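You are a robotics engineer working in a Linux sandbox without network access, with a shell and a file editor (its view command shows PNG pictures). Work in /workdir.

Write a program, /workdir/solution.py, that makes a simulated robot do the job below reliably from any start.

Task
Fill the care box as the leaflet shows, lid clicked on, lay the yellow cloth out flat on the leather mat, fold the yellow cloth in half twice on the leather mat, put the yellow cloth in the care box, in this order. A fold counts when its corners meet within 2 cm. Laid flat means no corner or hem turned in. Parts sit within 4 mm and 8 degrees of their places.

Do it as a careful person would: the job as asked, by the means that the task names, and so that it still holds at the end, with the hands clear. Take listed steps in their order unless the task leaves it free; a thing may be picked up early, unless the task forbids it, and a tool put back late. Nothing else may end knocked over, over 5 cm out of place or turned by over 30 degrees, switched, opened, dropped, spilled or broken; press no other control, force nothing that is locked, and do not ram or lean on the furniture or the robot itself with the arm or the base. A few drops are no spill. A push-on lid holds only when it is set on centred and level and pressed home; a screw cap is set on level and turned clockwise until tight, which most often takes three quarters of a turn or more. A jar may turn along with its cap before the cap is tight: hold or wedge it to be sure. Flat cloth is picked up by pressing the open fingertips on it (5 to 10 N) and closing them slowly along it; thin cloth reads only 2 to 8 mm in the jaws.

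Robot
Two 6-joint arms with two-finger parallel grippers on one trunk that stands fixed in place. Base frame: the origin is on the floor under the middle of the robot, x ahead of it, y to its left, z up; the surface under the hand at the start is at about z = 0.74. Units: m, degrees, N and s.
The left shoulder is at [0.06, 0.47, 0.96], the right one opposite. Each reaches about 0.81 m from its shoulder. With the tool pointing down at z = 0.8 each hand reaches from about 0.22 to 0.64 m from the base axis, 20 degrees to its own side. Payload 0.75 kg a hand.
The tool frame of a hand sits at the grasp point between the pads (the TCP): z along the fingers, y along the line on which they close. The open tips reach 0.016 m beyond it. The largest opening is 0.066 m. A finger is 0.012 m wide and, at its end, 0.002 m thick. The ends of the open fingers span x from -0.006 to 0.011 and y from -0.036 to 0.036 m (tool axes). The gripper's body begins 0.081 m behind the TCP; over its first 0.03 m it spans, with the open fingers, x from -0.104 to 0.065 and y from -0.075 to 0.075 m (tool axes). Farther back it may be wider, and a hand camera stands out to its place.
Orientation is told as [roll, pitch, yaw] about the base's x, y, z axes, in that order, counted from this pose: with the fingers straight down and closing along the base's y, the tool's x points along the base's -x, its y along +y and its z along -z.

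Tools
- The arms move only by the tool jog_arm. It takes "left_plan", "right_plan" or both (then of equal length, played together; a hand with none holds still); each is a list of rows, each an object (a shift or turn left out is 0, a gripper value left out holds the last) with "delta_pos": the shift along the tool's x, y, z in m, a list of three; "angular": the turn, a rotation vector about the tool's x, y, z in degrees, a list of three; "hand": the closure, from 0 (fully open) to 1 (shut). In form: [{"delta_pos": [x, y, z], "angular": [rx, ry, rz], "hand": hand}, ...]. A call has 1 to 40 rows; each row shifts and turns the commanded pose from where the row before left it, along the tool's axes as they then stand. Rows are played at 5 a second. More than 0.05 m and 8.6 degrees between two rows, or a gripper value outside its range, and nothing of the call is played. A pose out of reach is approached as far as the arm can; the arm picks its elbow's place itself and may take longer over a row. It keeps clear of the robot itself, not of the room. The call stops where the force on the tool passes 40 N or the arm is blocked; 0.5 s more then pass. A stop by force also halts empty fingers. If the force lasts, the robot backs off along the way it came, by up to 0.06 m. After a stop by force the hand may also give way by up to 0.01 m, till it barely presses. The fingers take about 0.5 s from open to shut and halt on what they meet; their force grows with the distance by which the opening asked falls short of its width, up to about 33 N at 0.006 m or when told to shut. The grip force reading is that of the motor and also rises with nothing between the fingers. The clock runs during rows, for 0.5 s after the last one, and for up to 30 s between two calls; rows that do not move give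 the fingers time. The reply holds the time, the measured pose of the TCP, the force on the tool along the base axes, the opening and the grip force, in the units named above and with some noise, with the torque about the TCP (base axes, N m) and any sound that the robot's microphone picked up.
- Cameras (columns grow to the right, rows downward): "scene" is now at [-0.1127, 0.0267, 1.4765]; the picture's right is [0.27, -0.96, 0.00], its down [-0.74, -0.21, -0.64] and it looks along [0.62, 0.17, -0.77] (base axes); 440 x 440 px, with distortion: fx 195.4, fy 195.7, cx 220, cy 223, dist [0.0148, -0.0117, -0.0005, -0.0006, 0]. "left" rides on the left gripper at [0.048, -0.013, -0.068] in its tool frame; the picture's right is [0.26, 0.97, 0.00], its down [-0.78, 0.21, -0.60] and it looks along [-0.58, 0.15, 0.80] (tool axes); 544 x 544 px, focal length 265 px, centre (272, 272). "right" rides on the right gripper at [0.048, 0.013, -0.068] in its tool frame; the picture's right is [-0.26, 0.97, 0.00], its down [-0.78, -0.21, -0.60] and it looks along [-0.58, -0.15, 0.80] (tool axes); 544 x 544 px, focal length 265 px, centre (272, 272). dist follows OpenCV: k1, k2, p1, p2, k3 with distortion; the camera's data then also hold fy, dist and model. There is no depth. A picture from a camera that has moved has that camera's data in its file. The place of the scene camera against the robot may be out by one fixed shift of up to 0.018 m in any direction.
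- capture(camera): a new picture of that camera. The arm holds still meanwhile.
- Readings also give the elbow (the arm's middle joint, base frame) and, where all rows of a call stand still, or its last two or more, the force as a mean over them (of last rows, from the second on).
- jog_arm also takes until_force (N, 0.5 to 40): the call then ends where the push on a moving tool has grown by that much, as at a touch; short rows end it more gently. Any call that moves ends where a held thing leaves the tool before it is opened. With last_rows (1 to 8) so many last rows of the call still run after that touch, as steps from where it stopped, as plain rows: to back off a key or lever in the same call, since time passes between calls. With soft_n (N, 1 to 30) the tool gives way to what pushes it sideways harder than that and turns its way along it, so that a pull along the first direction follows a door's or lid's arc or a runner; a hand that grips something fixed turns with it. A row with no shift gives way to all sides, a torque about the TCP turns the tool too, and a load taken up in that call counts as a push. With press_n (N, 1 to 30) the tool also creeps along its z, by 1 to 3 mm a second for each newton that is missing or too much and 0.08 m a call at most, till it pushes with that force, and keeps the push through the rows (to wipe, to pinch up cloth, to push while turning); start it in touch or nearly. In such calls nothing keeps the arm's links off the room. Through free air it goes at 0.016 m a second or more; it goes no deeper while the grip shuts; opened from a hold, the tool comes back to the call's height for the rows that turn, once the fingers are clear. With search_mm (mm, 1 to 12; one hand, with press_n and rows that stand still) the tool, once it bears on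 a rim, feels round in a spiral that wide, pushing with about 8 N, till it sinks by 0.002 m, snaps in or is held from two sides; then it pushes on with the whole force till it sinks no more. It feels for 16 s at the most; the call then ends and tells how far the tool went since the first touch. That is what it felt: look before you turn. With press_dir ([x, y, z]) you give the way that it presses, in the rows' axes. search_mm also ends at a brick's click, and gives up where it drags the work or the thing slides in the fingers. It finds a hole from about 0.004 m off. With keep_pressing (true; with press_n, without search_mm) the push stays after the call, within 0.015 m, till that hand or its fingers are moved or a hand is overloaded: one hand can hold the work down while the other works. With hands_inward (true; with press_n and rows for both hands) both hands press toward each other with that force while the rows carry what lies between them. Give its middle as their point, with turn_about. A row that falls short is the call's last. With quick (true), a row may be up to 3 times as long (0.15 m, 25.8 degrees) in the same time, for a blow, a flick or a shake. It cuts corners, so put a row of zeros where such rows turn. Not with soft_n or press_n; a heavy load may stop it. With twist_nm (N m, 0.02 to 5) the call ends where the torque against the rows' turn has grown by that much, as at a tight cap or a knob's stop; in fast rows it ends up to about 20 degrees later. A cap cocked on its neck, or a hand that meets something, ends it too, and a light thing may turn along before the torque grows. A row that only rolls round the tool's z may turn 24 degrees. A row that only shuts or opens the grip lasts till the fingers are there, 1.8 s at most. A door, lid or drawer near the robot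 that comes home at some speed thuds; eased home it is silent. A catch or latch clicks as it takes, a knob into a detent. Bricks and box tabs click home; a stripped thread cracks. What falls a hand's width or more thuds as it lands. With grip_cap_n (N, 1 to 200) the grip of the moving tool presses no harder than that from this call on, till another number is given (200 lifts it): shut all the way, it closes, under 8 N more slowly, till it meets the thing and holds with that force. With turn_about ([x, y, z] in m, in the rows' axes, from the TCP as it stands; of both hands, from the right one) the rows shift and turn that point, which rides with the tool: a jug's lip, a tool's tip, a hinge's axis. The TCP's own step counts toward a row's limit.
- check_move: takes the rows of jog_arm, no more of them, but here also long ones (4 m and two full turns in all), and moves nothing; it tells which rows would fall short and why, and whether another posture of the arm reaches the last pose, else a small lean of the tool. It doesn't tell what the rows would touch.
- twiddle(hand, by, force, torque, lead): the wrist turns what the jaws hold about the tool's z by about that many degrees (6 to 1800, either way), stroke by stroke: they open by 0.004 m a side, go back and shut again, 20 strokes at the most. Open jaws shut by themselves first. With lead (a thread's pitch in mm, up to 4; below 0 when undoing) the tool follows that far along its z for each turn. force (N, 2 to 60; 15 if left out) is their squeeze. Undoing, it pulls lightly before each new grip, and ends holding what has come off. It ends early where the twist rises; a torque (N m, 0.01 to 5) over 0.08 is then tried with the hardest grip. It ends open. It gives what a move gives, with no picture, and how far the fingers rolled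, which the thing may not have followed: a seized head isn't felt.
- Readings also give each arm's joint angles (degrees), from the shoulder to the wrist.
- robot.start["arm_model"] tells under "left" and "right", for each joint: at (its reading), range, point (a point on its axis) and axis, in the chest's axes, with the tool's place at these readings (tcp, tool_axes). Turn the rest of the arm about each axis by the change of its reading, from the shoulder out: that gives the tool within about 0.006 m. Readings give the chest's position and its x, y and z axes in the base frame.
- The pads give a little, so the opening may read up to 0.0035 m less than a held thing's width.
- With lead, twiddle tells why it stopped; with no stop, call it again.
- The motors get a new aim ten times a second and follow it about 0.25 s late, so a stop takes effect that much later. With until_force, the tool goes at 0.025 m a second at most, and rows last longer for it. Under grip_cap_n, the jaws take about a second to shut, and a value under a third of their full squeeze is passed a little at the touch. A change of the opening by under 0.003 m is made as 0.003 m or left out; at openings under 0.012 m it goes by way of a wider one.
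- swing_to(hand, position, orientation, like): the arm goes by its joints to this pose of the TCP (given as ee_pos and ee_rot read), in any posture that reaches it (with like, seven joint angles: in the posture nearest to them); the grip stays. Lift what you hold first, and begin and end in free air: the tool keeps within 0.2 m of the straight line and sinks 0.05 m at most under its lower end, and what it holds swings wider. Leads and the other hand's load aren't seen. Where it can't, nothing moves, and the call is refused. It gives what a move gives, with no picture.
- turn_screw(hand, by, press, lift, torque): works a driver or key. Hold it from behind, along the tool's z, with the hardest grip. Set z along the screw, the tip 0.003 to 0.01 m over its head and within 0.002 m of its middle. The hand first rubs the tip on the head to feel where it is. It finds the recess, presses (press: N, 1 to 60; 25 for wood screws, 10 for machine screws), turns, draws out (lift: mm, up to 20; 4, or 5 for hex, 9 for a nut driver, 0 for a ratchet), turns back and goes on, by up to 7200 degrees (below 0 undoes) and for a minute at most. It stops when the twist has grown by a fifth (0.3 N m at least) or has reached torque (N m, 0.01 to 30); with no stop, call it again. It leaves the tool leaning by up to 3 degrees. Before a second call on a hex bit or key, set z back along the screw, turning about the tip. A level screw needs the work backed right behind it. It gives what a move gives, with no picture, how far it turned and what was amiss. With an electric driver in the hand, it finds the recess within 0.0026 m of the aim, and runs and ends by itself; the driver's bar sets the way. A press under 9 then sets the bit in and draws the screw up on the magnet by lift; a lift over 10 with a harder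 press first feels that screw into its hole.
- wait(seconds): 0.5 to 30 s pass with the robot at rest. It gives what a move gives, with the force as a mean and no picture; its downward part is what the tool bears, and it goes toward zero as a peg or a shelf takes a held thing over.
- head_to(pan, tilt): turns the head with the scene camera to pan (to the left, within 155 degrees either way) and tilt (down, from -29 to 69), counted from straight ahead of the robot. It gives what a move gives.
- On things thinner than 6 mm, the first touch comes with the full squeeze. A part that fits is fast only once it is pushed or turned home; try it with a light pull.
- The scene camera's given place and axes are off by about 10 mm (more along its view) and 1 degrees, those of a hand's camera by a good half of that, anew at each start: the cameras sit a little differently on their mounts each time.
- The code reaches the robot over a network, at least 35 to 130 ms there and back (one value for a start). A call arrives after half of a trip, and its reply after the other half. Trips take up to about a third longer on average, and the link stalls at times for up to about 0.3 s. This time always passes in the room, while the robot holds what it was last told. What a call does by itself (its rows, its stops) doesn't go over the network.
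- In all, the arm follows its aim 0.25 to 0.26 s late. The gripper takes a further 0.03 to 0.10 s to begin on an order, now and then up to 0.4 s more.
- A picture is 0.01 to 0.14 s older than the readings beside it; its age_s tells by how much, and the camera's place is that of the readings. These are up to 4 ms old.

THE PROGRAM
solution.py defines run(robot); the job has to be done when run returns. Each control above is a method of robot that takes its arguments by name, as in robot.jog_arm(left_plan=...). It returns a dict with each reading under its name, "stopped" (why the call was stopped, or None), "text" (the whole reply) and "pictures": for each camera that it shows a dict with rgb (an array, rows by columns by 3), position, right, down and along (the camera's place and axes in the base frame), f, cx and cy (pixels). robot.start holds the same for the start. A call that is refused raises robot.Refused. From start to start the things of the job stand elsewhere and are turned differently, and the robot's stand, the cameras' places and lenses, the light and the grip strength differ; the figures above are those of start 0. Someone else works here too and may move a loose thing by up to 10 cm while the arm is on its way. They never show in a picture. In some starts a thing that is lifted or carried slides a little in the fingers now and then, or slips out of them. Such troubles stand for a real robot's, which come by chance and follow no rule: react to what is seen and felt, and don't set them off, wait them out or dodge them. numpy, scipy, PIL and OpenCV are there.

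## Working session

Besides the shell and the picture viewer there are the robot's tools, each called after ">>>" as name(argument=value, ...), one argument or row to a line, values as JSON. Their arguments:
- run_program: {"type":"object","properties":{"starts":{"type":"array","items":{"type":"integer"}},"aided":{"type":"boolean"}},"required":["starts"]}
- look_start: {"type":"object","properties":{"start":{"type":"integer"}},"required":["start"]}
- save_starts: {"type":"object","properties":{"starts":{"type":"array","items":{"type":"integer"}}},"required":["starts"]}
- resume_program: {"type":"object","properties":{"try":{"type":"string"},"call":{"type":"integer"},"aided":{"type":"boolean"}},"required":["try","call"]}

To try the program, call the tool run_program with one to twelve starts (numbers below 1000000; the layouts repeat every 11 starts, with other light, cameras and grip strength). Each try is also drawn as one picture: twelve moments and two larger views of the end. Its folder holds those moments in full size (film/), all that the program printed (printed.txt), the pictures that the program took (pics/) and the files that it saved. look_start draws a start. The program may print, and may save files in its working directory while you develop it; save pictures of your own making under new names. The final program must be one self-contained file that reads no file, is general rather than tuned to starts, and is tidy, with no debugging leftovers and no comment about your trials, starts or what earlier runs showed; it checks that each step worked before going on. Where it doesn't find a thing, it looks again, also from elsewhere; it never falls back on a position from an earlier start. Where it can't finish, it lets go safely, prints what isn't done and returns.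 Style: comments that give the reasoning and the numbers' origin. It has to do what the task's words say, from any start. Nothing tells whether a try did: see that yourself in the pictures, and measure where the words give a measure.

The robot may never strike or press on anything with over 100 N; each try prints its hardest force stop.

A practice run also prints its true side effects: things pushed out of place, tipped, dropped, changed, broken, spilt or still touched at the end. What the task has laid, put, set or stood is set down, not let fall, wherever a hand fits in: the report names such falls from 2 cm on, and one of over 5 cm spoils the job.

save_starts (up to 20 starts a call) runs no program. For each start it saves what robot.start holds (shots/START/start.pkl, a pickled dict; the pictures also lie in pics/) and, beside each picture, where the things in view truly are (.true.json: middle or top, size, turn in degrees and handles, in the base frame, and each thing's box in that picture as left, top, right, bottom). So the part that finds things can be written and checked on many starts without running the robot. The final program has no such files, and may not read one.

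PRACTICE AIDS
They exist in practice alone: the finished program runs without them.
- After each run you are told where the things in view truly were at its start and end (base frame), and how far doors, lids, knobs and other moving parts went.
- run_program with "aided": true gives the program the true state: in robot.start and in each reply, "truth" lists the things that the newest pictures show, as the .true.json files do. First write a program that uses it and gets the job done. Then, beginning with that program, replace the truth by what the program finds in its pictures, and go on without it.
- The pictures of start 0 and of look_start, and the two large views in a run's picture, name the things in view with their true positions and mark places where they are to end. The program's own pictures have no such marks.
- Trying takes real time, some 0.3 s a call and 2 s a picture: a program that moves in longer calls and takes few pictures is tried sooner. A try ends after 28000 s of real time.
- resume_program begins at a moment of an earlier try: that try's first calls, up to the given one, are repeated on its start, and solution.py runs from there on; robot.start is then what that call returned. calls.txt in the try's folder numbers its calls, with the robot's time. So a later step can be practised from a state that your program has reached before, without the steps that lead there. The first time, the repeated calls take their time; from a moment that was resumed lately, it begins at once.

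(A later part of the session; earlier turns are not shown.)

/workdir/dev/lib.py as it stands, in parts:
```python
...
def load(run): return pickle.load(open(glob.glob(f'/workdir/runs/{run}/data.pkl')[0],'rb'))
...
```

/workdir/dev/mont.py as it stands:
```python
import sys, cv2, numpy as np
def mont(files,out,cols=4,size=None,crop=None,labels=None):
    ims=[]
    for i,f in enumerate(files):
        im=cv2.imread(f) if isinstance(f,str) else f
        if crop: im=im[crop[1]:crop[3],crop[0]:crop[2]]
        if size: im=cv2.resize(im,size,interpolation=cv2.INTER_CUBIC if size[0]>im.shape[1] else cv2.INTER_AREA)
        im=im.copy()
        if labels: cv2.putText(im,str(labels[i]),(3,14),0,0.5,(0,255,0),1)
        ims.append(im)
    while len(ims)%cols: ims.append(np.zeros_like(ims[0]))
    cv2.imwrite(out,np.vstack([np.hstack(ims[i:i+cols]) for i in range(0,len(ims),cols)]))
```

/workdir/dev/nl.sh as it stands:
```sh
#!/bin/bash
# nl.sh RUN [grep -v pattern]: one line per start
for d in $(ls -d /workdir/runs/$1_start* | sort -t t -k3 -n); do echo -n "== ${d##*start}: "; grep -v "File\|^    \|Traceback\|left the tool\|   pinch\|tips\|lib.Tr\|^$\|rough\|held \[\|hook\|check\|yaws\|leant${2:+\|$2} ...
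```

>>> run_program(
  starts=[0,1,2,3,4,5,6,7,9],
  aided=true,
)

```text
start 0: the program ran to its end; ended at 269 s after 161 calls; force stops 0; side effects: none; picture: runs/109_start0/film.png
truly, at the start (base frame, m): care box middle [0.435, 0.39, 0.753], turned -28.0 degrees; polish tin middle [0.567, -0.036, 0.759], turned -91.0 degrees; polish brush middle [0.638, -0.175, 0.757], turned 77.0 degrees; polish tin lid middle [0.513, -0.116, 0.745], turned -83.0 degrees; yellow cloth middle [0.389, -0.132, 0.758], its own corners [[0.358, -0.022, 0.741], [0.364, -0.124, 0.741], [0.49, -0.228, 0.741], [0.319, -0.151, 0.741]], 24% lying open; leather mat top [0.455, 0.195, 0.742], turned -90.0 degrees; care box top [0.418, 0.357, 0.747], turned -28.0 degrees; long candle arm middle [0.31, -0.595, 0.769], turned -90.0 degrees; candlestick foot middle [0.49, -0.595, 0.819], turned -90.0 degrees; drip pan middle [0.41, -0.355, 0.745], turned -90.0 degrees; drip pan middle [0.315, -0.355, 0.745], turned -90.0 degrees
truly, at the end (base frame, m): care box middle [0.452, 0.504, 0.751], turned -90.0 degrees; polish tin middle [0.567, -0.036, 0.759], turned -91.0 degrees; polish brush middle [0.638, -0.175, 0.757], turned 77.0 degrees; polish tin lid middle [0.513, -0.116, 0.745], turned -83.0 degrees; yellow cloth middle [0.402, 0.328, 0.759], its own corners [[0.368, 0.318, 0.745], [0.369, 0.24, 0.743], [0.327, 0.297, 0.75], [0.347, 0.32, 0.746]], 19% lying open; leather mat top [0.455, 0.195, 0.742], turned -90.0 degrees; care box top [0.415, 0.504, 0.745], turned -90.0 degrees; drip pan middle [0.315, -0.355, 0.745], turned -90.0 degrees; drip pan middle [0.41, -0.355, 0.745], turned -90.0 degrees; long candle arm middle [0.31, -0.595, 0.769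], turned -90.0 degrees; drip pan middle [0.315, -0.26, 0.745], turned -90.0 degrees; drip pan middle [0.41, -0.26, 0.745], turned -90.0 degrees; drip pan middle [0.5, -0.307, 0.745], turned -90.0 degrees; candlestick foot middle [0.49, -0.595, 0.819], turned -90.0 degrees; care kit leaflet middle [0.791, 0.219, 0.873], turned -81.0 degrees; short candle arm middle [0.585, -0.32, 0.767], turned -90.0 degrees
Trouble('the cloth does not lie flat')

start 1: the program ran to its end; ended at 208 s after 130 calls; force stops 0; side effects: care cloth is still touched; picture: runs/109_start1/film.png
truly, at the start (base frame, m): care box middle [0.425, 0.459, 0.752], turned 81.0 degrees; polish tin middle [0.517, -0.023, 0.759], turned -69.0 degrees; polish brush middle [0.651, -0.134, 0.757], turned 77.0 degrees; polish tin lid middle [0.557, -0.11, 0.745], turned 173.0 degrees; yellow cloth middle [0.389, -0.132, 0.758], its own corners [[0.358, -0.022, 0.741], [0.364, -0.124, 0.741], [0.49, -0.229, 0.741], [0.319, -0.151, 0.741]], 24% lying open; leather mat top [0.455, 0.195, 0.742], turned -90.0 degrees; care box top [0.461, 0.453, 0.746], turned 81.0 degrees; drip pan middle [0.315, -0.26, 0.745], turned -90.0 degrees; drip pan middle [0.41, -0.26, 0.745], turned -90.0 degrees; drip pan middle [0.315, -0.355, 0.745], turned -90.0 degrees; drip pan middle [0.5, -0.307, 0.745], turned -90.0 degrees; drip pan middle [0.41, -0.355, 0.745], turned -90.0 degrees; short candle arm middle [0.585, -0.32, 0.767], turned -90.0 degrees
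truly, at the end (base frame, m): care box middle [0.46, 0.501, 0.751], turned -92.0 degrees; polish tin middle [0.517, -0.023, 0.759], turned -69.0 degrees; polish brush middle [0.651, -0.134, 0.757], turned 77.0 degrees; polish tin lid middle [0.557, -0.11, 0.745], turned 173.0 degrees; yellow cloth middle [0.424, 0.193, 0.745], its own corners [[0.51, 0.331, 0.749], [0.448, 0.05, 0.748], [0.443, 0.043, 0.748], [0.503, 0.325, 0.745]], 47% lying open; leather mat top [0.455, 0.195, 0.742], turned -90.0 degrees; care box top [0.423, 0.502, 0.745], turned -92.0 degrees; drip pan middle [0.41, -0.26, 0.745], turned -90.0 degrees; drip pan middle [0.315, -0.355, 0.745], turned -90.0 degrees; drip pan middle [0.315, -0.26, 0.745], turned -90.0 degrees; drip pan middle [0.41, -0.355, 0.745], turned -90.0 degrees; long candle arm middle [0.31, -0.595, 0.769], turned -90.0 degrees; drip pan middle [0.5, -0.307, 0.745], turned -90.0 degrees; candlestick foot middle [0.49, -0.595, 0.819], turned -90.0 degrees; short candle arm middle [0.585, -0.32, 0.767], turned -90.0 degrees; care kit leaflet middle [0.821, 0.238, 0.873], turned -90.0 degrees
TypeError('Value after * must be an iterable, not NoneType')

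start 2: the program ran to its end; ended at 264 s after 170 calls; force stops 0; side effects: none; picture: runs/109_start2/film.png
truly, at the start (base frame, m): care box middle [0.457, 0.382, 0.753], turned 84.0 degrees; polish tin middle [0.476, -0.088, 0.759], turned -104.0 degrees; polish brush middle [0.615, -0.075, 0.757], turned -3.0 degrees; polish tin lid middle [0.607, -0.167, 0.745], turned 68.0 degrees; yellow cloth middle [0.389, -0.132, 0.758], its own corners [[0.358, -0.022, 0.741], [0.364, -0.124, 0.741], [0.49, -0.229, 0.741], [0.319, -0.151, 0.741]], 24% lying open; leather mat top [0.455, 0.195, 0.742], turned -90.0 degrees; care box top [0.494, 0.378, 0.747], turned 84.0 degrees; drip pan middle [0.315, -0.26, 0.745], turned -90.0 degrees; drip pan middle [0.41, -0.26, 0.745], turned -90.0 degrees; drip pan middle [0.5, -0.307, 0.745], turned -90.0 degrees; drip pan middle [0.315, -0.355, 0.745], turned -90.0 degrees; drip pan middle [0.41, -0.355, 0.745], turned -90.0 degrees; short candle arm middle [0.585, -0.32, 0.767], turned -90.0 degrees
truly, at the end (base frame, m): care box middle [0.439, 0.499, 0.751], turned -91.0 degrees; polish tin middle [0.476, -0.088, 0.759], turned -104.0 degrees; polish brush middle [0.615, -0.075, 0.757], turned -3.0 degrees; polish tin lid middle [0.607, -0.167, 0.745], turned 68.0 degrees; yellow cloth middle [0.412, 0.288, 0.746], its own corners [[0.47, 0.353, 0.743], [0.484, 0.37, 0.743], [0.477, 0.369, 0.744], [0.469, 0.345, 0.742]], 29% lying open; leather mat top [0.455, 0.195, 0.742], turned -90.0 degrees; care box top [0.402, 0.5, 0.745], turned -91.0 degrees; drip pan middle [0.315, -0.26, 0.745], turned -90.0 degrees; drip pan middle [0.315, -0.355, 0.745], turned -90.0 degrees; drip pan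 middle [0.5, -0.307, 0.745], turned -90.0 degrees; short candle arm middle [0.585, -0.32, 0.767], turned -90.0 degrees; care kit leaflet middle [0.798, 0.187, 0.873], turned -89.0 degrees

start 3: the program ran to its end; ended at 248 s after 166 calls; force stops 0; side effects: none; picture: runs/109_start3/film.png
truly, at the start (base frame, m): care box middle [0.387, 0.442, 0.752], turned -178.0 degrees; polish tin middle [0.661, 0.179, 0.76], turned -9.0 degrees; polish brush middle [0.559, -0.066, 0.757], turned -2.0 degrees; polish tin lid middle [0.614, -0.151, 0.745], turned 100.0 degrees; yellow cloth middle [0.389, -0.132, 0.758], its own corners [[0.358, -0.022, 0.741], [0.364, -0.124, 0.741], [0.49, -0.228, 0.741], [0.319, -0.151, 0.741]], 24% lying open; leather mat top [0.455, 0.195, 0.742], turned -90.0 degrees; care box top [0.385, 0.479, 0.746], turned -178.0 degrees; drip pan middle [0.315, -0.26, 0.745], turned -90.0 degrees; drip pan middle [0.41, -0.26, 0.745], turned -90.0 degrees; drip pan middle [0.5, -0.307, 0.745], turned -90.0 degrees; drip pan middle [0.315, -0.355, 0.745], turned -90.0 degrees; drip pan middle [0.41, -0.355, 0.745], turned -90.0 degrees; care kit leaflet middle [0.812, 0.159, 0.873], turned -87.0 degrees; short candle arm middle [0.585, -0.32, 0.767], turned -90.0 degrees
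truly, at the end (base frame, m): care box middle [0.456, 0.501, 0.751], turned -90.0 degrees; polish tin middle [0.661, 0.179, 0.76], turned -9.0 degrees; polish brush middle [0.559, -0.066, 0.757], turned -2.0 degrees; polish tin lid middle [0.614, -0.151, 0.745], turned 100.0 degrees; yellow cloth middle [0.424, 0.281, 0.747], its own corners [[0.492, 0.346, 0.743], [0.469, 0.361, 0.743], [0.48, 0.363, 0.756], [0.484, 0.339, 0.743]], 26% lying open; leather mat top [0.455, 0.195, 0.742], turned -90.0 degrees; care box top [0.419, 0.501, 0.745], turned -90.0 degrees; drip pan middle [0.315, -0.26, 0.745], turned -90.0 degrees; drip pan middle [0.315, -0.355, 0.745], turned -90.0 degrees; drip pan middle [0.41, -0.355, 0.745], turned -90.0 degrees; short candle arm middle [0.585, -0.32, 0.767], turned -90.0 degrees; care kit leaflet middle [0.812, 0.159, 0.873], turned -87.0 degrees

start 4: the program ran to its end; ended at 255 s after 165 calls; force stops 0; side effects: none; picture: runs/109_start4/film.png
truly, at the start (base frame, m): care box middle [0.489, 0.428, 0.752], turned -101.0 degrees; polish tin middle [0.465, -0.044, 0.759], turned -2.0 degrees; polish brush middle [0.68, -0.155, 0.757], turned -9.0 degrees; polish tin lid middle [0.568, -0.142, 0.745], turned 91.0 degrees; yellow cloth middle [0.389, -0.132, 0.758], its own corners [[0.358, -0.022, 0.741], [0.364, -0.124, 0.741], [0.49, -0.229, 0.741], [0.319, -0.151, 0.741]], 24% lying open; leather mat top [0.455, 0.195, 0.742], turned -90.0 degrees; care box top [0.453, 0.435, 0.746], turned -101.0 degrees; long candle arm middle [0.31, -0.595, 0.769], turned -90.0 degrees; candlestick foot middle [0.49, -0.595, 0.819], turned -90.0 degrees
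truly, at the end (base frame, m): care box middle [0.442, 0.503, 0.751], turned -89.0 degrees; polish tin middle [0.465, -0.044, 0.759], turned -2.0 degrees; polish brush middle [0.68, -0.155, 0.757], turned -9.0 degrees; polish tin lid middle [0.568, -0.142, 0.745], turned 91.0 degrees; yellow cloth middle [0.42, 0.277, 0.745], its own corners [[0.491, 0.344, 0.745], [0.493, 0.342, 0.748], [0.495, 0.346, 0.75], [0.488, 0.332, 0.743]], 27% lying open; leather mat top [0.455, 0.195, 0.742], turned -90.0 degrees; care box top [0.405, 0.503, 0.745], turned -89.0 degrees; drip pan middle [0.315, -0.355, 0.745], turned -90.0 degrees; long candle arm middle [0.31, -0.595, 0.769], turned -90.0 degrees; drip pan middle [0.41, -0.355, 0.745], turned -90.0 degrees; drip pan middle [0.315, -0.26, 0.745], turned -90.0 degrees; drip pan middle [0.41, -0.26, 0.745], turned -90.0 degrees; candlestick foot middle [0.49, -0.595, 0.819], turned -90.0 degrees; drip pan middle [0.5, -0.307, 0.745], turned -90.0 degrees; care kit leaflet middle [0.796, 0.173, 0.873], turned -96.0 degrees; short candle arm middle [0.585, -0.32, 0.767], turned -90.0 degrees

start 5: the program ran to its end; ended at 217 s after 125 calls; force stops 0; side effects: care cloth is still touched; picture: runs/109_start5/film.png
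truly, at the start (base frame, m): care box middle [0.471, 0.415, 0.753], turned -11.0 degrees; polish tin middle [0.521, -0.056, 0.759], turned 172.0 degrees; polish brush middle [0.608, -0.087, 0.757], turned 102.0 degrees; polish tin lid middle [0.522, -0.142, 0.745], turned 95.0 degrees; yellow cloth middle [0.389, -0.132, 0.758], its own corners [[0.358, -0.022, 0.741], [0.364, -0.124, 0.741], [0.49, -0.228, 0.741], [0.319, -0.151, 0.741]], 24% lying open; leather mat top [0.455, 0.195, 0.742], turned -90.0 degrees; care box top [0.464, 0.378, 0.747], turned -11.0 degrees; drip pan middle [0.315, -0.26, 0.745], turned -90.0 degrees; drip pan middle [0.41, -0.26, 0.745], turned -90.0 degrees; drip pan middle [0.315, -0.355, 0.745], turned -90.0 degrees; drip pan middle [0.5, -0.307, 0.745], turned -90.0 degrees; drip pan middle [0.41, -0.355, 0.745], turned -90.0 degrees; short candle arm middle [0.585, -0.32, 0.767], turned -90.0 degrees
truly, at the end (base frame, m): care box middle [0.449, 0.503, 0.751], turned -91.0 degrees; polish tin middle [0.521, -0.056, 0.759], turned 172.0 degrees; polish brush middle [0.608, -0.087, 0.757], turned 102.0 degrees; polish tin lid middle [0.522, -0.142, 0.745], turned 95.0 degrees; yellow cloth middle [0.417, 0.186, 0.745], its own corners [[0.503, 0.323, 0.748], [0.422, 0.067, 0.781], [0.448, 0.059, 0.767], [0.498, 0.316, 0.743]], 46% lying open; leather mat top [0.455, 0.195, 0.742], turned -90.0 degrees; care box top [0.412, 0.504, 0.745], turned -91.0 degrees; drip pan middle [0.41, -0.26, 0.745], turned -90.0 degrees; drip pan middle [0.315, -0.355, 0.745], turned -90.0 degrees; drip pan middle [0.315, -0.26, 0.745], turned -90.0 degrees; drip pan middle [0.41, -0.355, 0.745], turned -90.0 degrees; long candle arm middle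 [0.31, -0.595, 0.769], turned -90.0 degrees; drip pan middle [0.5, -0.307, 0.745], turned -90.0 degrees; candlestick foot middle [0.49, -0.595, 0.819], turned -90.0 degrees; care kit leaflet middle [0.821, 0.158, 0.873], turned -92.0 degrees; short candle arm middle [0.585, -0.32, 0.767], turned -90.0 degrees
TypeError('Value after * must be an iterable, not NoneType')

start 6: the program ran to its end; ended at 264 s after 152 calls; force stops 0; side effects: none; picture: runs/109_start6/film.png
truly, at the start (base frame, m): care box middle [0.489, 0.421, 0.753], turned -162.0 degrees; polish tin middle [0.576, -0.02, 0.759], turned -97.0 degrees; polish brush middle [0.676, 0.196, 0.757], turned -101.0 degrees; polish tin lid middle [0.616, -0.114, 0.745], turned -123.0 degrees; yellow cloth middle [0.389, -0.132, 0.758], its own corners [[0.358, -0.022, 0.741], [0.364, -0.124, 0.741], [0.49, -0.229, 0.741], [0.319, -0.151, 0.741]], 24% lying open; leather mat top [0.455, 0.195, 0.742], turned -90.0 degrees; care box top [0.478, 0.456, 0.746], turned -162.0 degrees; long candle arm middle [0.31, -0.595, 0.769], turned -90.0 degrees; candlestick foot middle [0.49, -0.595, 0.819], turned -90.0 degrees; drip pan middle [0.41, -0.355, 0.745], turned -90.0 degrees; drip pan middle [0.315, -0.355, 0.745], turned -90.0 degrees; candlestick leaflet middle [0.779, -0.595, 0.873], turned -90.0 degrees; drip pan middle [0.5, -0.307, 0.745], turned -90.0 degrees
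truly, at the end (base frame, m): care box middle [0.45, 0.503, 0.751], turned -91.0 degrees; polish tin middle [0.576, -0.02, 0.759], turned -97.0 degrees; polish brush middle [0.676, 0.196, 0.757], turned -101.0 degrees; polish tin lid middle [0.616, -0.114, 0.745], turned -123.0 degrees; yellow cloth middle [0.37, 0.298, 0.754], its own corners [[0.386, 0.333, 0.748], [0.369, 0.308, 0.745], [0.377, 0.15, 0.743], [0.415, 0.276, 0.743]], 33% lying open; leather mat top [0.455, 0.195, 0.742], turned -90.0 degrees; care box top [0.413, 0.504, 0.745], turned -91.0 degrees; drip pan middle [0.315, -0.355, 0.745], turned -90.0 degrees; drip pan middle [0.41, -0.355, 0.745], turned -90.0 degrees; long candle arm middle [0.31, -0.595, 0.769], turned -90.0 degrees; drip pan middle [0.315, -0.26, 0.745], turned -90.0 degrees; drip pan middle [0.41, -0.26, 0.745], turned -90.0 degrees; drip pan middle [0.5, -0.307, 0.745], turned -90.0 degrees; candlestick foot middle [0.49, -0.595, 0.819], turned -90.0 degrees; short candle arm middle [0.585, -0.32, 0.767], turned -90.0 degrees; flat offcut middle [0.265, 0.752, 0.888], turned -173.0 degrees
Trouble('the cloth does not lie flat')

start 7: the program ran to its end; ended at 272 s after 158 calls; force stops 0; side effects: none; picture: runs/109_start7/film.png
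truly, at the start (base frame, m): care box middle [0.454, 0.416, 0.753], turned 59.0 degrees; polish tin middle [0.493, -0.046, 0.759], turned -85.0 degrees; polish brush middle [0.628, -0.075, 0.757], turned -74.0 degrees; polish tin lid middle [0.661, 0.113, 0.747], turned 31.0 degrees; yellow cloth middle [0.389, -0.132, 0.758], its own corners [[0.358, -0.022, 0.741], [0.364, -0.124, 0.741], [0.49, -0.229, 0.741], [0.319, -0.151, 0.741]], 24% lying open; leather mat top [0.455, 0.195, 0.742], turned -90.0 degrees; care box top [0.486, 0.397, 0.747], turned 59.0 degrees; drip pan middle [0.315, -0.26, 0.745], turned -90.0 degrees; drip pan middle [0.41, -0.26, 0.745], turned -90.0 degrees; drip pan middle [0.315, -0.355, 0.745], turned -90.0 degrees; drip pan middle [0.41, -0.355, 0.745], turned -90.0 degrees; drip pan middle [0.5, -0.307, 0.745], turned -90.0 degrees
truly, at the end (base frame, m): care box middle [0.442, 0.503, 0.751], turned -90.0 degrees; polish tin middle [0.493, -0.046, 0.759], turned -85.0 degrees; polish brush middle [0.628, -0.075, 0.757], turned -74.0 degrees; polish tin lid middle [0.661, 0.113, 0.747], turned 31.0 degrees; yellow cloth middle [0.417, 0.248, 0.755], its own corners [[0.377, 0.175, 0.744], [0.458, 0.138, 0.743], [0.345, 0.295, 0.747], [0.358, 0.328, 0.746]], 32% lying open; leather mat top [0.455, 0.195, 0.742], turned -90.0 degrees; care box top [0.405, 0.503, 0.745], turned -90.0 degrees; drip pan middle [0.315, -0.355, 0.745], turned -90.0 degrees; drip pan middle [0.41, -0.355, 0.745], turned -90.0 degrees; long candle arm middle [0.31, -0.595, 0.769], turned -90.0 degrees; drip pan middle [0.315, -0.26, 0.745], turned -90.0 degrees; drip pan middle [0.41, -0.26, 0.745], turned -90.0 degrees; drip pan middle [0.5,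 -0.307, 0.745], turned -90.0 degrees; candlestick foot middle [0.49, -0.595, 0.819], turned -90.0 degrees; short candle arm middle [0.585, -0.32, 0.767], turned -90.0 degrees; flat offcut middle [0.265, 0.752, 0.888], turned -173.0 degrees
Trouble('the cloth does not lie flat')

start 9: the program ran to its end; ended at 145 s after 98 calls; force stops 0; side effects: none; picture: runs/109_start9/film.png
truly, at the start (base frame, m): care box middle [0.414, 0.419, 0.753], turned 177.0 degrees; polish tin middle [0.59, -0.036, 0.759], turned -91.0 degrees; polish brush middle [0.645, -0.203, 0.757], turned -90.0 degrees; polish tin lid middle [0.522, -0.143, 0.745], turned 49.0 degrees; yellow cloth middle [0.389, -0.132, 0.758], its own corners [[0.358, -0.022, 0.741], [0.364, -0.124, 0.741], [0.49, -0.229, 0.741], [0.319, -0.151, 0.741]], 24% lying open; leather mat top [0.455, 0.195, 0.742], turned -90.0 degrees; care box top [0.416, 0.456, 0.746], turned 177.0 degrees; long candle arm middle [0.31, -0.595, 0.769], turned -90.0 degrees; candlestick foot middle [0.49, -0.595, 0.819], turned -90.0 degrees; care kit leaflet middle [0.771, 0.144, 0.873], turned -89.0 degrees; drip pan middle [0.41, -0.355, 0.745], turned -90.0 degrees; drip pan middle [0.315, -0.355, 0.745], turned -90.0 degrees
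truly, at the end (base frame, m): care box middle [0.444, 0.502, 0.751], turned -90.0 degrees; polish tin middle [0.59, -0.036, 0.759], turned -91.0 degrees; polish brush middle [0.645, -0.203, 0.757], turned -90.0 degrees; polish tin lid middle [0.522, -0.143, 0.745], turned 49.0 degrees; yellow cloth middle [0.391, 0.311, 0.751], its own corners [[0.434, 0.392, 0.742], [0.511, 0.289, 0.744], [0.493, 0.266, 0.743], [0.225, 0.349, 0.736]], 43% lying open; leather mat top [0.455, 0.195, 0.742], turned -90.0 degrees; care box top [0.407, 0.502, 0.745], turned -90.0 degrees; drip pan middle [0.315, -0.355, 0.745], turned -90.0 degrees; drip pan middle [0.41, -0.355, 0.745], turned -90.0 degrees; long candle arm middle [0.31, -0.595, 0.769], turned -90.0 degrees; drip pan middle [0.315, -0.26, 0.745], turned -90.0 degrees; drip pan middle [0.41, -0.26, 0.745], turned -90.0 degrees; drip pan middle [0.5, -0.307, 0.745], turned -90.0 degrees; flat offcut middle [0.265, 0.752, 0.888], turned -173.0 degrees; candlestick foot middle [0.49, -0.595, 0.819], turned -90.0 degrees; short candle arm middle [0.585, -0.32, 0.767], turned -90.0 degrees
Trouble('the cloth does not lie flat')
```

```bash
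cd /workdir; dev/nl.sh 109 | cut -c1-900; grep -h tips runs/109_start[0679]/notes.txt
```

```text
== 0: r[487,-226]T w2|l[328,-170]T w|74 a corner of the cloth was lost from sight|r[313,-205]T w2|l[383,47]T w103|123 line 0.14|l[355,201]T w32|139 line 0.147|l[371,194]T w22|154 line 0.101|157 no corner of the cloth was found|
== 1: r[493,-222]T w4|l[334,-169]T w18
   92 flat 0.964 [284,287,292,285] [416,395] [99,109,98,102] [425,191] -1 TRUE 0.97 z750 [284,286,290,293,396,418] w18 w2
   122 once 0.492 [137,300,146,291] [330,326] [97,103,94,93] [423,199] -5 TRUE 0.5 z754 [10,10]|122 {'leans': (0,67,0,0),'ts': (0,0.45,0.6,1),'a': 0.07,'short': 0.012} w22|TypeError: Value after * must be an iterable,not NoneType|
== 2: r[495,-230]T w22|l[330,-168]T w21
   91 flat 0.972 [286,290,295,288] [418,401] [102,105,94,102] [438,183] 0 TRUE 0.97 z748 [288,288,291,292,401,419] w21 w21
   118 once 0.499 [141,302,147,290] [331,327] [96,106,93,99] [416,187] 3 TRUE 0.5 z753 [7,10]|118 {'leans': (0,67,25,25),'ts': (0,0.5,0.65,1),'a': 0.07,'short': 0.012} w24|127 SHORT|129 P shut DA [-1,-7,-6] BA [-17,-288,2] CA [-27,-295,-4] top 767|132 P 0.3 DA [-1,-7,-6] BA [-9,-232,75] CA [-16,-232,79] top 828|135 P 0.5 DA [-1,-8,-6] BA [1,-140,99] CA [-5,-138,105] top 854|138 P 0.7 DA [-1,-8,-6] BA [-21,-118,100] CA [-29,-117,105] top 854|141 P 0.85 DA [-1,-8,-6] BA [-22,-81,75] CA [-27,-81,78] top 827|145 P 1.0 DA [-1,-8,-7] BA [-31,-64,40] CA [-31,-67,39] top 790|153 P free DA [-2,-8,0] BA [2,14,1] CA [-4,-4,4] top 770|161 P wiped DA [-1,-8,-1] BA [14,17,0] CA [7,16,1] top 761|162 SHORT|163 SHORT|164 SHORT
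   170 twice 0.273 [151,150,138,154] [212,207] [106,101,105,91] [418,288] 4 TRUE 0.29 z761 [7,8,17,22,25,29]|
== 3: r[491,-223]T w23|l[328,-164]T w19
   87 flat 0.968 [284,287,292,287] [415,398] [98,111,100,104] [422,190] -1 TRUE 0.97 z749 [283,287,291,293,397,418] w23 w19
   115 once 0.489 [134,298,144,300] [329,330] [96,105,98,83] [413,198] -3 TRUE 0.5 z757 [7,10]|115 {'leans': (0,67,68,49),'ts': (0,0.55,0.7,1),'a': 0.055,'short': 0.012} w23|124 SHORT|126 P shut DA [-9,-6,0] BA [-67,-261,37] CA [-40,-267,18] top 780|129 P 0.3 DA [-9,-7,0] BA [-56,-196,89] CA [-33,-212,80] top 832|132 P 0.5 DA [-9,-7,0] BA [-46,-123,119] CA [-27,-139,118] top 862|135 P 0.7 DA [-9,-7,0] BA [-41,-55,103] CA [-23,-68,103] top 846|138 P 0.85 DA [-8,-7,0] BA [-36,-24,77] CA [-19,-38,77] top 820|142 P 1.0 DA [-8,-6,-1] BA [-34,-14,40] CA [-18,-25,38] top 784|147 P free DA [-8,-6,0] BA [-34,5,25] CA [-12,-20,39] top 782|157 P wiped DA [-8,-7,0] BA [-23,15,0] CA [-12,17,13] top 765|158 SHORT|159 SHORT|160 SHORT
   166 twice 0.243 [149,143,123,151] [202,198] [98,103,104,120] [419,286] 3 TRUE 0.26 z765 [11,11,21,24,27,27]|
== 4: r[497,-226]T w2|l[336,-167]T w2
   87 flat 0.968 [284,288,293,285] [417,396] [102,106,100,108] [438,192] -4 TRUE 0.98 z751 [283,286,292,294,396,420] w2 w47
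   115 once 0.496 [138,302,145,292] [330,328] [99,96,97,98] [421,200] -2 TRUE 0.51 z758 [12,16]|115 {'leans': (0,67,0,0),'ts': (0,0.45,0.6,1),'a': 0.055,'short': 0.012} w27|126 P shut DA [-4,-11,0] BA [-49,-276,23] CA [-44,-287,18] top 766|129 P 0.3 DA [-4,-11,0] BA [-27,-207,76] CA [-28,-219,80] top 823|132 P 0.5 DA [-4,-11,0] BA [-22,-131,103] CA [-18,-147,107] top 850|135 P 0.7 DA [-4,-11,-1] BA [-11,-77,100] CA [-10,-93,93] top 845|138 P 0.85 DA [-3,-11,-1] BA [-6,-42,73] CA [-6,-60,67] top 817|142 P 1.0 DA [-3,-11,-1] BA [-8,-16,28] CA [-5,-42,24] top 774|150 P free DA [-2,-11,-1] BA [-5,-2,7] CA [-5,-2,8] top 761|158 P wiped DA [-3,-12,-2] BA [2,-2,3] CA [4,2,5] top 759
   165 twice 0.255 [152,148,139,148] [206,209] [100,94,86,129] [427,279] -5 TRUE 0.27 z759 [3,4,4,11,12,16]|
== 5: r[497,-223]T w22|l[335,-164]T w22
   89 flat 0.964 [282,286,294,285] [417,394] [99,107,93,107] [433,193] -3 TRUE 0.97 z749 [283,287,289,291,396,417] w22 w36
   117 once 0.496 [139,300,147,293] [331,327] [96,96,92,99] [419,189] -6 TRUE 0.51 z755 [9,13]|117 {'leans': (0,67,25,25),'ts': (0,0.5,0.65,1),'a': 0.055,'short': 0.012} w22|TypeError: Value after * must be an iterable,not NoneType|
== 6: r[490,-227]T w22|l[332,-173]T w22
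   88 flat 0.964 [281,288,290,285] [417,392] [100,117,100,103] [428,188] -1 TRUE 0.97 z750 [281,287,291,291,394,419]|l[582,330]T w2|113 line 0.256|l[357,81]T w22|130 line 0.259|l[490,102]T w17|145 line 0.195|148 no corner of the cloth was found|
== 7: r[499,-225]T w48|l[330,-158]T w66
   70 flat 0.369 [262,181,230,76] [215,320] [168,89,105,81] [376,314] 14 TRUE 0.38 z786 [106,107,150,164,186,253]|l[447,384]F w|l[456,372]F w18|118 line 0.156|l[437,183]T w27|135 line 0.165|l[439,173]T w21|151 line 0.224|154 no corner of the cloth was found|
== 9: r[491,-229]T w51|l[328,-162]T w2
   75 flat 0.409 [297,142,314,41] [332,296] [106,97,92,117] [395,309] -21 TRUE 0.43 z782 [29,129,139,213,281,292]|95 a corner of the cloth was lost from sight|
40    tips [[487.0, -225.0], [318.0, -149.0]]
91    tips [[313.0, -206.0]]
37    tips [[490.0, -226.0], [321.0, -150.0]]
99    tips [[272.0, 47.0], [556.0, 40.0], [582.0, 330.0]]
35    tips [[498.0, -226.0], [330.0, -149.0]]
81    tips []
39    tips [[492.0, -228.0], [323.0, -151.0]]
86    tips [[435.0, 391.0]]
```

```bash
cd /workdir && python3 - <<'E'
import sys; sys.path.insert(0,'/workdir/dev')
from lib import *
ims=[];lab=[]
for r in ('109_start2','109_start3','109_start4'):
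    d=load(r)
    for p in d['pics']:
        if 'snap' in p['tag'] and p['cam']=='left':
            ims.append(cv2.resize(p['rgb'][...,::-1],(330,330),interpolation=cv2.INTER_AREA)); lab.append(r[-1]+p['tag'][:10])
    while len(ims)%7: ims.append(np.zeros((330,330,3),np.uint8)); lab.append('')
mont(ims,'/workdir/dev/m.png',cols=7,size=(280,280),labels=lab)
ims=[];lab=[]
for r in ('109_start4',):
    d=load(r)
    for p in d['pics']:
        if 'snap' in p['tag'] and p['cam']=='right':
            ims.append(cv2.resize(p['rgb'][30:270,150:430,::-1],None,fx=1.5,fy=1.5,interpolation=cv2.INTER_CUBIC)); lab.append(r[-1]+p['tag'][:10])
mont(ims,'/workdir/dev/m1.png',cols=5,size=(380,326),labels=lab)
E
```

```text
(no output)
```

View /workdir/dev/m.png

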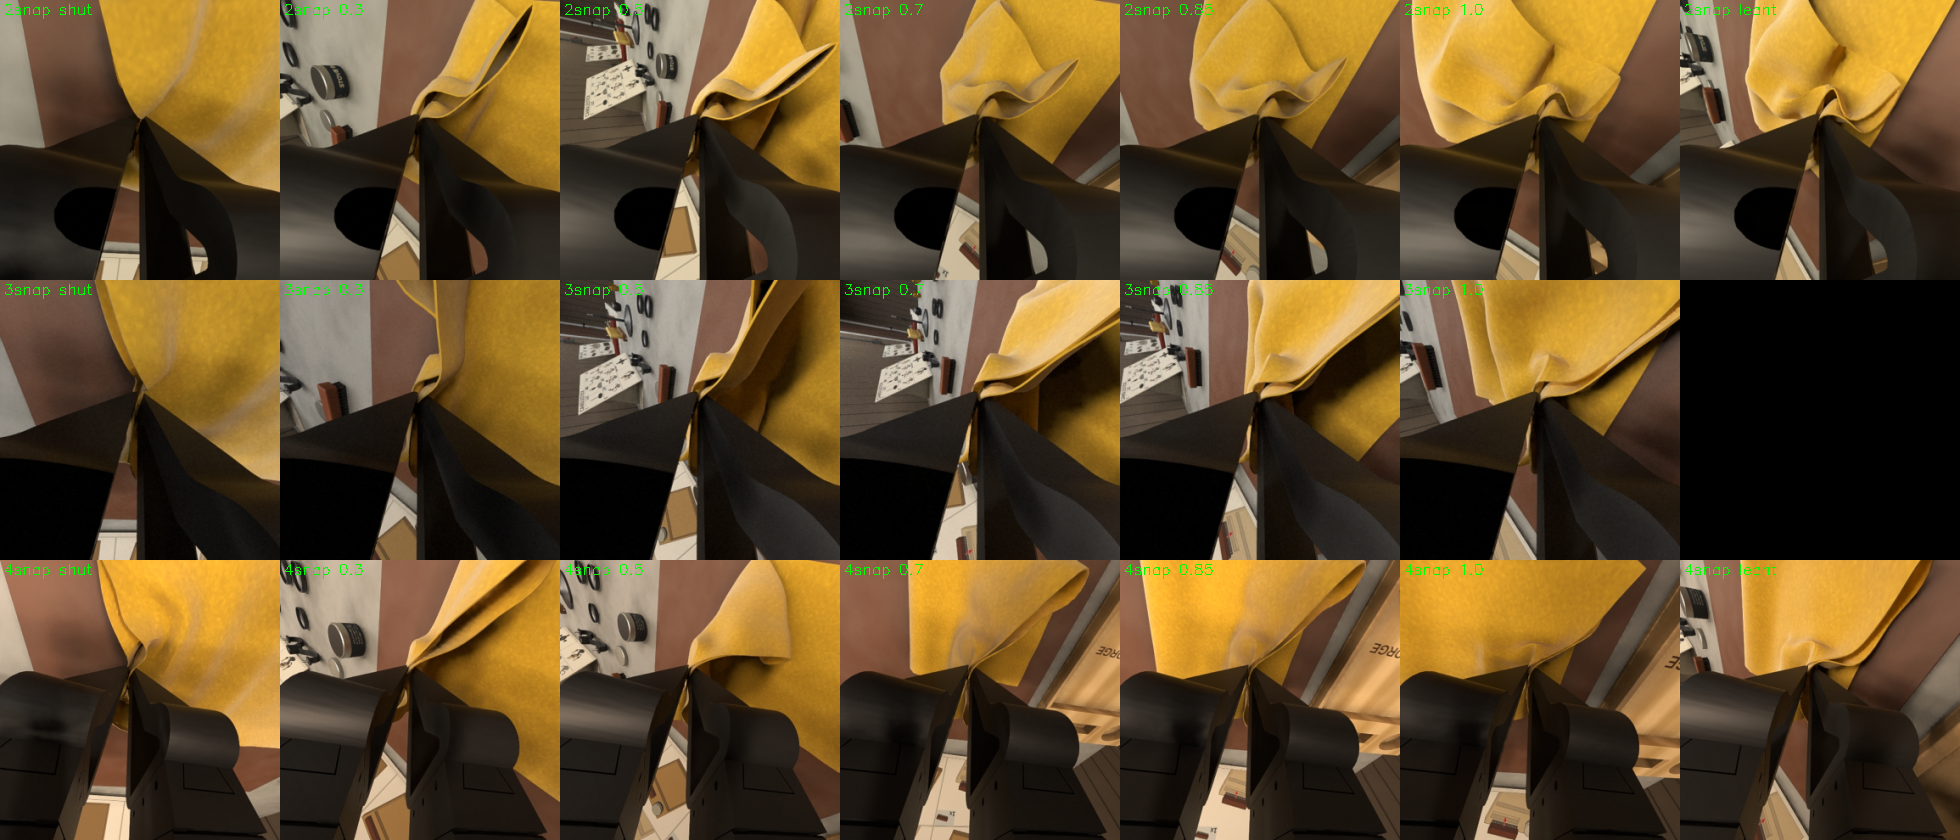

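View /workdir/dev/m1.png

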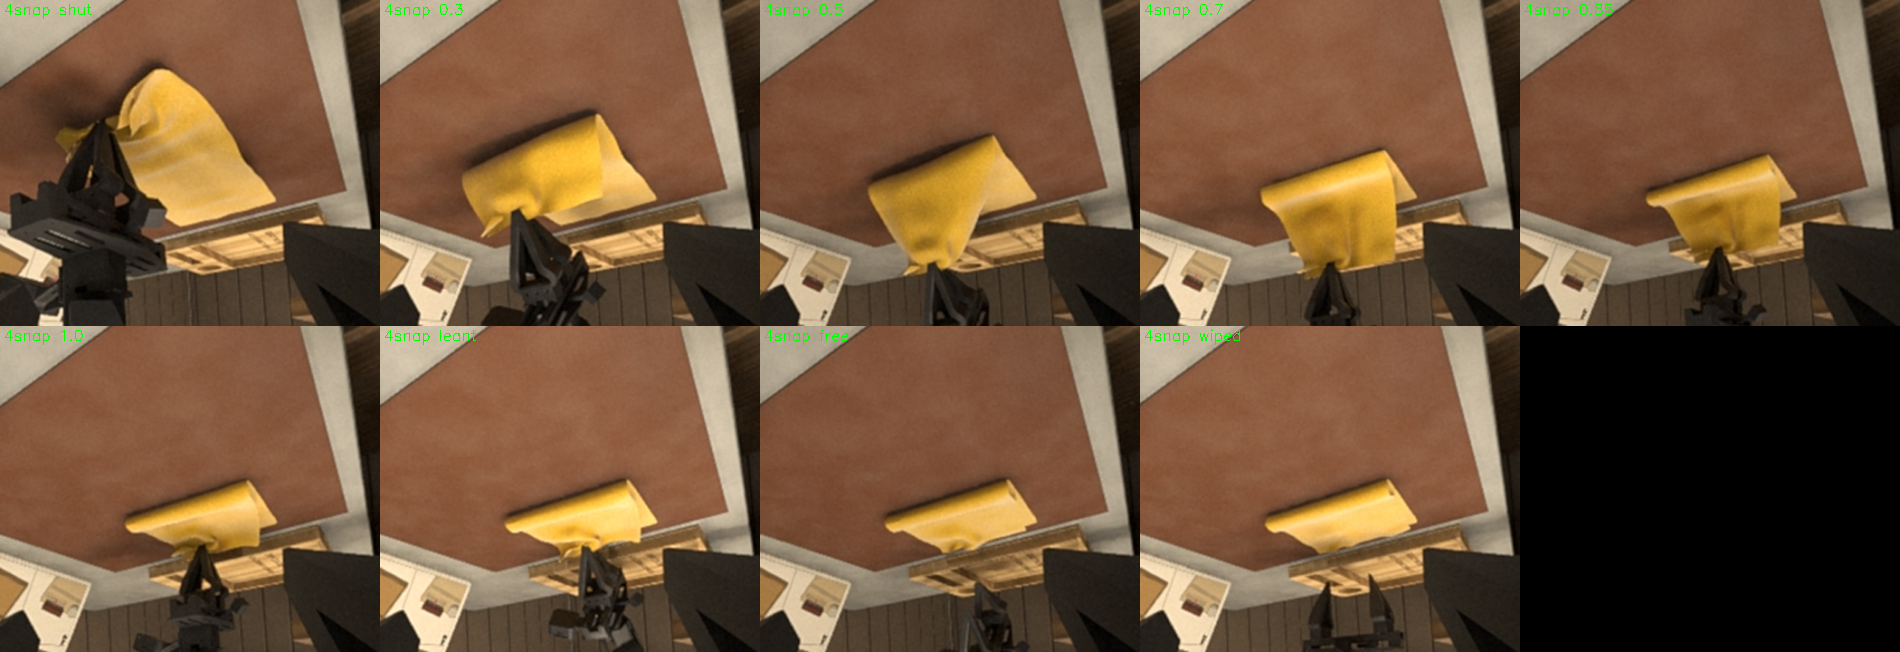

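```bash
cd /workdir && python3 - <<'E'
import sys; sys.path.insert(0,'/workdir/dev')
from lib import *
ims=[];lab=[]
for r in ('109_start0','109_start7','109_start9','109_start3'):
    d=load(r); k=0
    for p in d['pics']:
        if 'take' in p['tag'] and k<4 and p['n']<75:
            ims.append(np.ascontiguousarray(p['rgb'][0:380,60:500,::-1])); lab.append(r[-1]+' %d '%p['n']+p['cam']); k+=1
    while len(ims)%4: ims.append(np.zeros((380,440,3),np.uint8)); lab.append('')
mont(ims,'/workdir/dev/m.png',cols=4,size=(440,380),labels=lab)
E
sed -n 1,14p runs/109_start7/notes.txt; sed -n 1,14p runs/109_start9/notes.txt;  sed -n 1,10p runs/109_start0/notes.txt; sed -n '40,64p' runs/109_start7/calls.txt | cut -c1-200
```

```text
35    tips [[498.0, -226.0], [330.0, -149.0]]
35 rough [ 0.403 -0.156  0.747] 0.2
38    take right [499.0, -225.0] True [131, -143]
43    pinch right [ 0.7  1.6 -1.2] 0
44 STOP 44 in row 6 (right hand): the held thing left the tool
44    width 0.0048
48    take left [330.0, -158.0] True [18, -74]
55    pinch left [ 0.2 -3.9  4.2] 37
57    width 0.0066
57    yaws {'left': np.float64(-90.0), 'right': np.float64(-89.99999999999997)}
70 flat 0.369 [262, 181, 230, 76] [215, 320] [168, 89, 105, 81] [376, 314] 14 TRUE 0.38 z786 [106, 107, 150, 164, 186, 253]
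81    tips []
81 rough [0.376 0.315 0.747] 0.35
90    take left [447.0, 384.0] False [-89, -169]
39    tips [[492.0, -228.0], [323.0, -151.0]]
39 rough [ 0.395 -0.157  0.748] 0.21
42    take right [491.0, -229.0] True [131, -142]
49    pinch right [ 2.1  1.6 -2. ] 0
50 STOP 50 in row 6 (right hand): the held thing left the tool
50    width 0.0051
54    take left [328.0, -162.0] True [19, -74]
61    pinch left [-0.6 -1.9  1.4] 37
62    width 0.002
62    yaws {'left': np.float64(-90.0), 'right': np.float64(-89.99999999999997)}
75 flat 0.409 [297, 142, 314, 41] [332, 296] [106, 97, 92, 117] [395, 309] -21 TRUE 0.43 z782 [29, 129, 139, 213, 281, 292]
86    tips [[435.0, 391.0]]
86 rough [0.395 0.31  0.748] 0.42
95 a corner of the cloth was lost from sight; trying again
40    tips [[487.0, -225.0], [318.0, -149.0]]
40 rough [ 0.393 -0.154  0.748] 0.22
43    take right [487.0, -226.0] True [130, -143]
50    pinch right [ 2.4  2.4 -2. ] 0
51    width 0.002
55    take left [328.0, -170.0] True [24, -66]
62    pinch left [ 0.7 -3.4 -1.2] 39
63    width 0.0
74 a corner of the cloth was lost from sight; trying again
91    tips [[313.0, -206.0]]
40 54.6 s jog_arm
41 55.4 s jog_arm
42 56.4 s jog_arm
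43 58.0 s jog_arm
44 61.0 s jog_arm
45 62.8 s jog_arm
46 66.6 s jog_arm
47 67.6 s jog_arm
48 67.7 s capture
49 69.3 s jog_arm
50 70.1 s jog_arm
51 71.0 s jog_arm
52 71.8 s jog_arm
53 72.5 s jog_arm
54 73.5 s jog_arm
55 75.1 s jog_arm
56 83.3 s jog_arm
57 84.5 s jog_arm
58 93.1 s jog_arm
59 94.0 s jog_arm
60 100.0 s jog_arm
61 101.2 s jog_arm
62 102.8 s jog_arm
63 104.2 s jog_arm
64 107.8 s jog_arm
```

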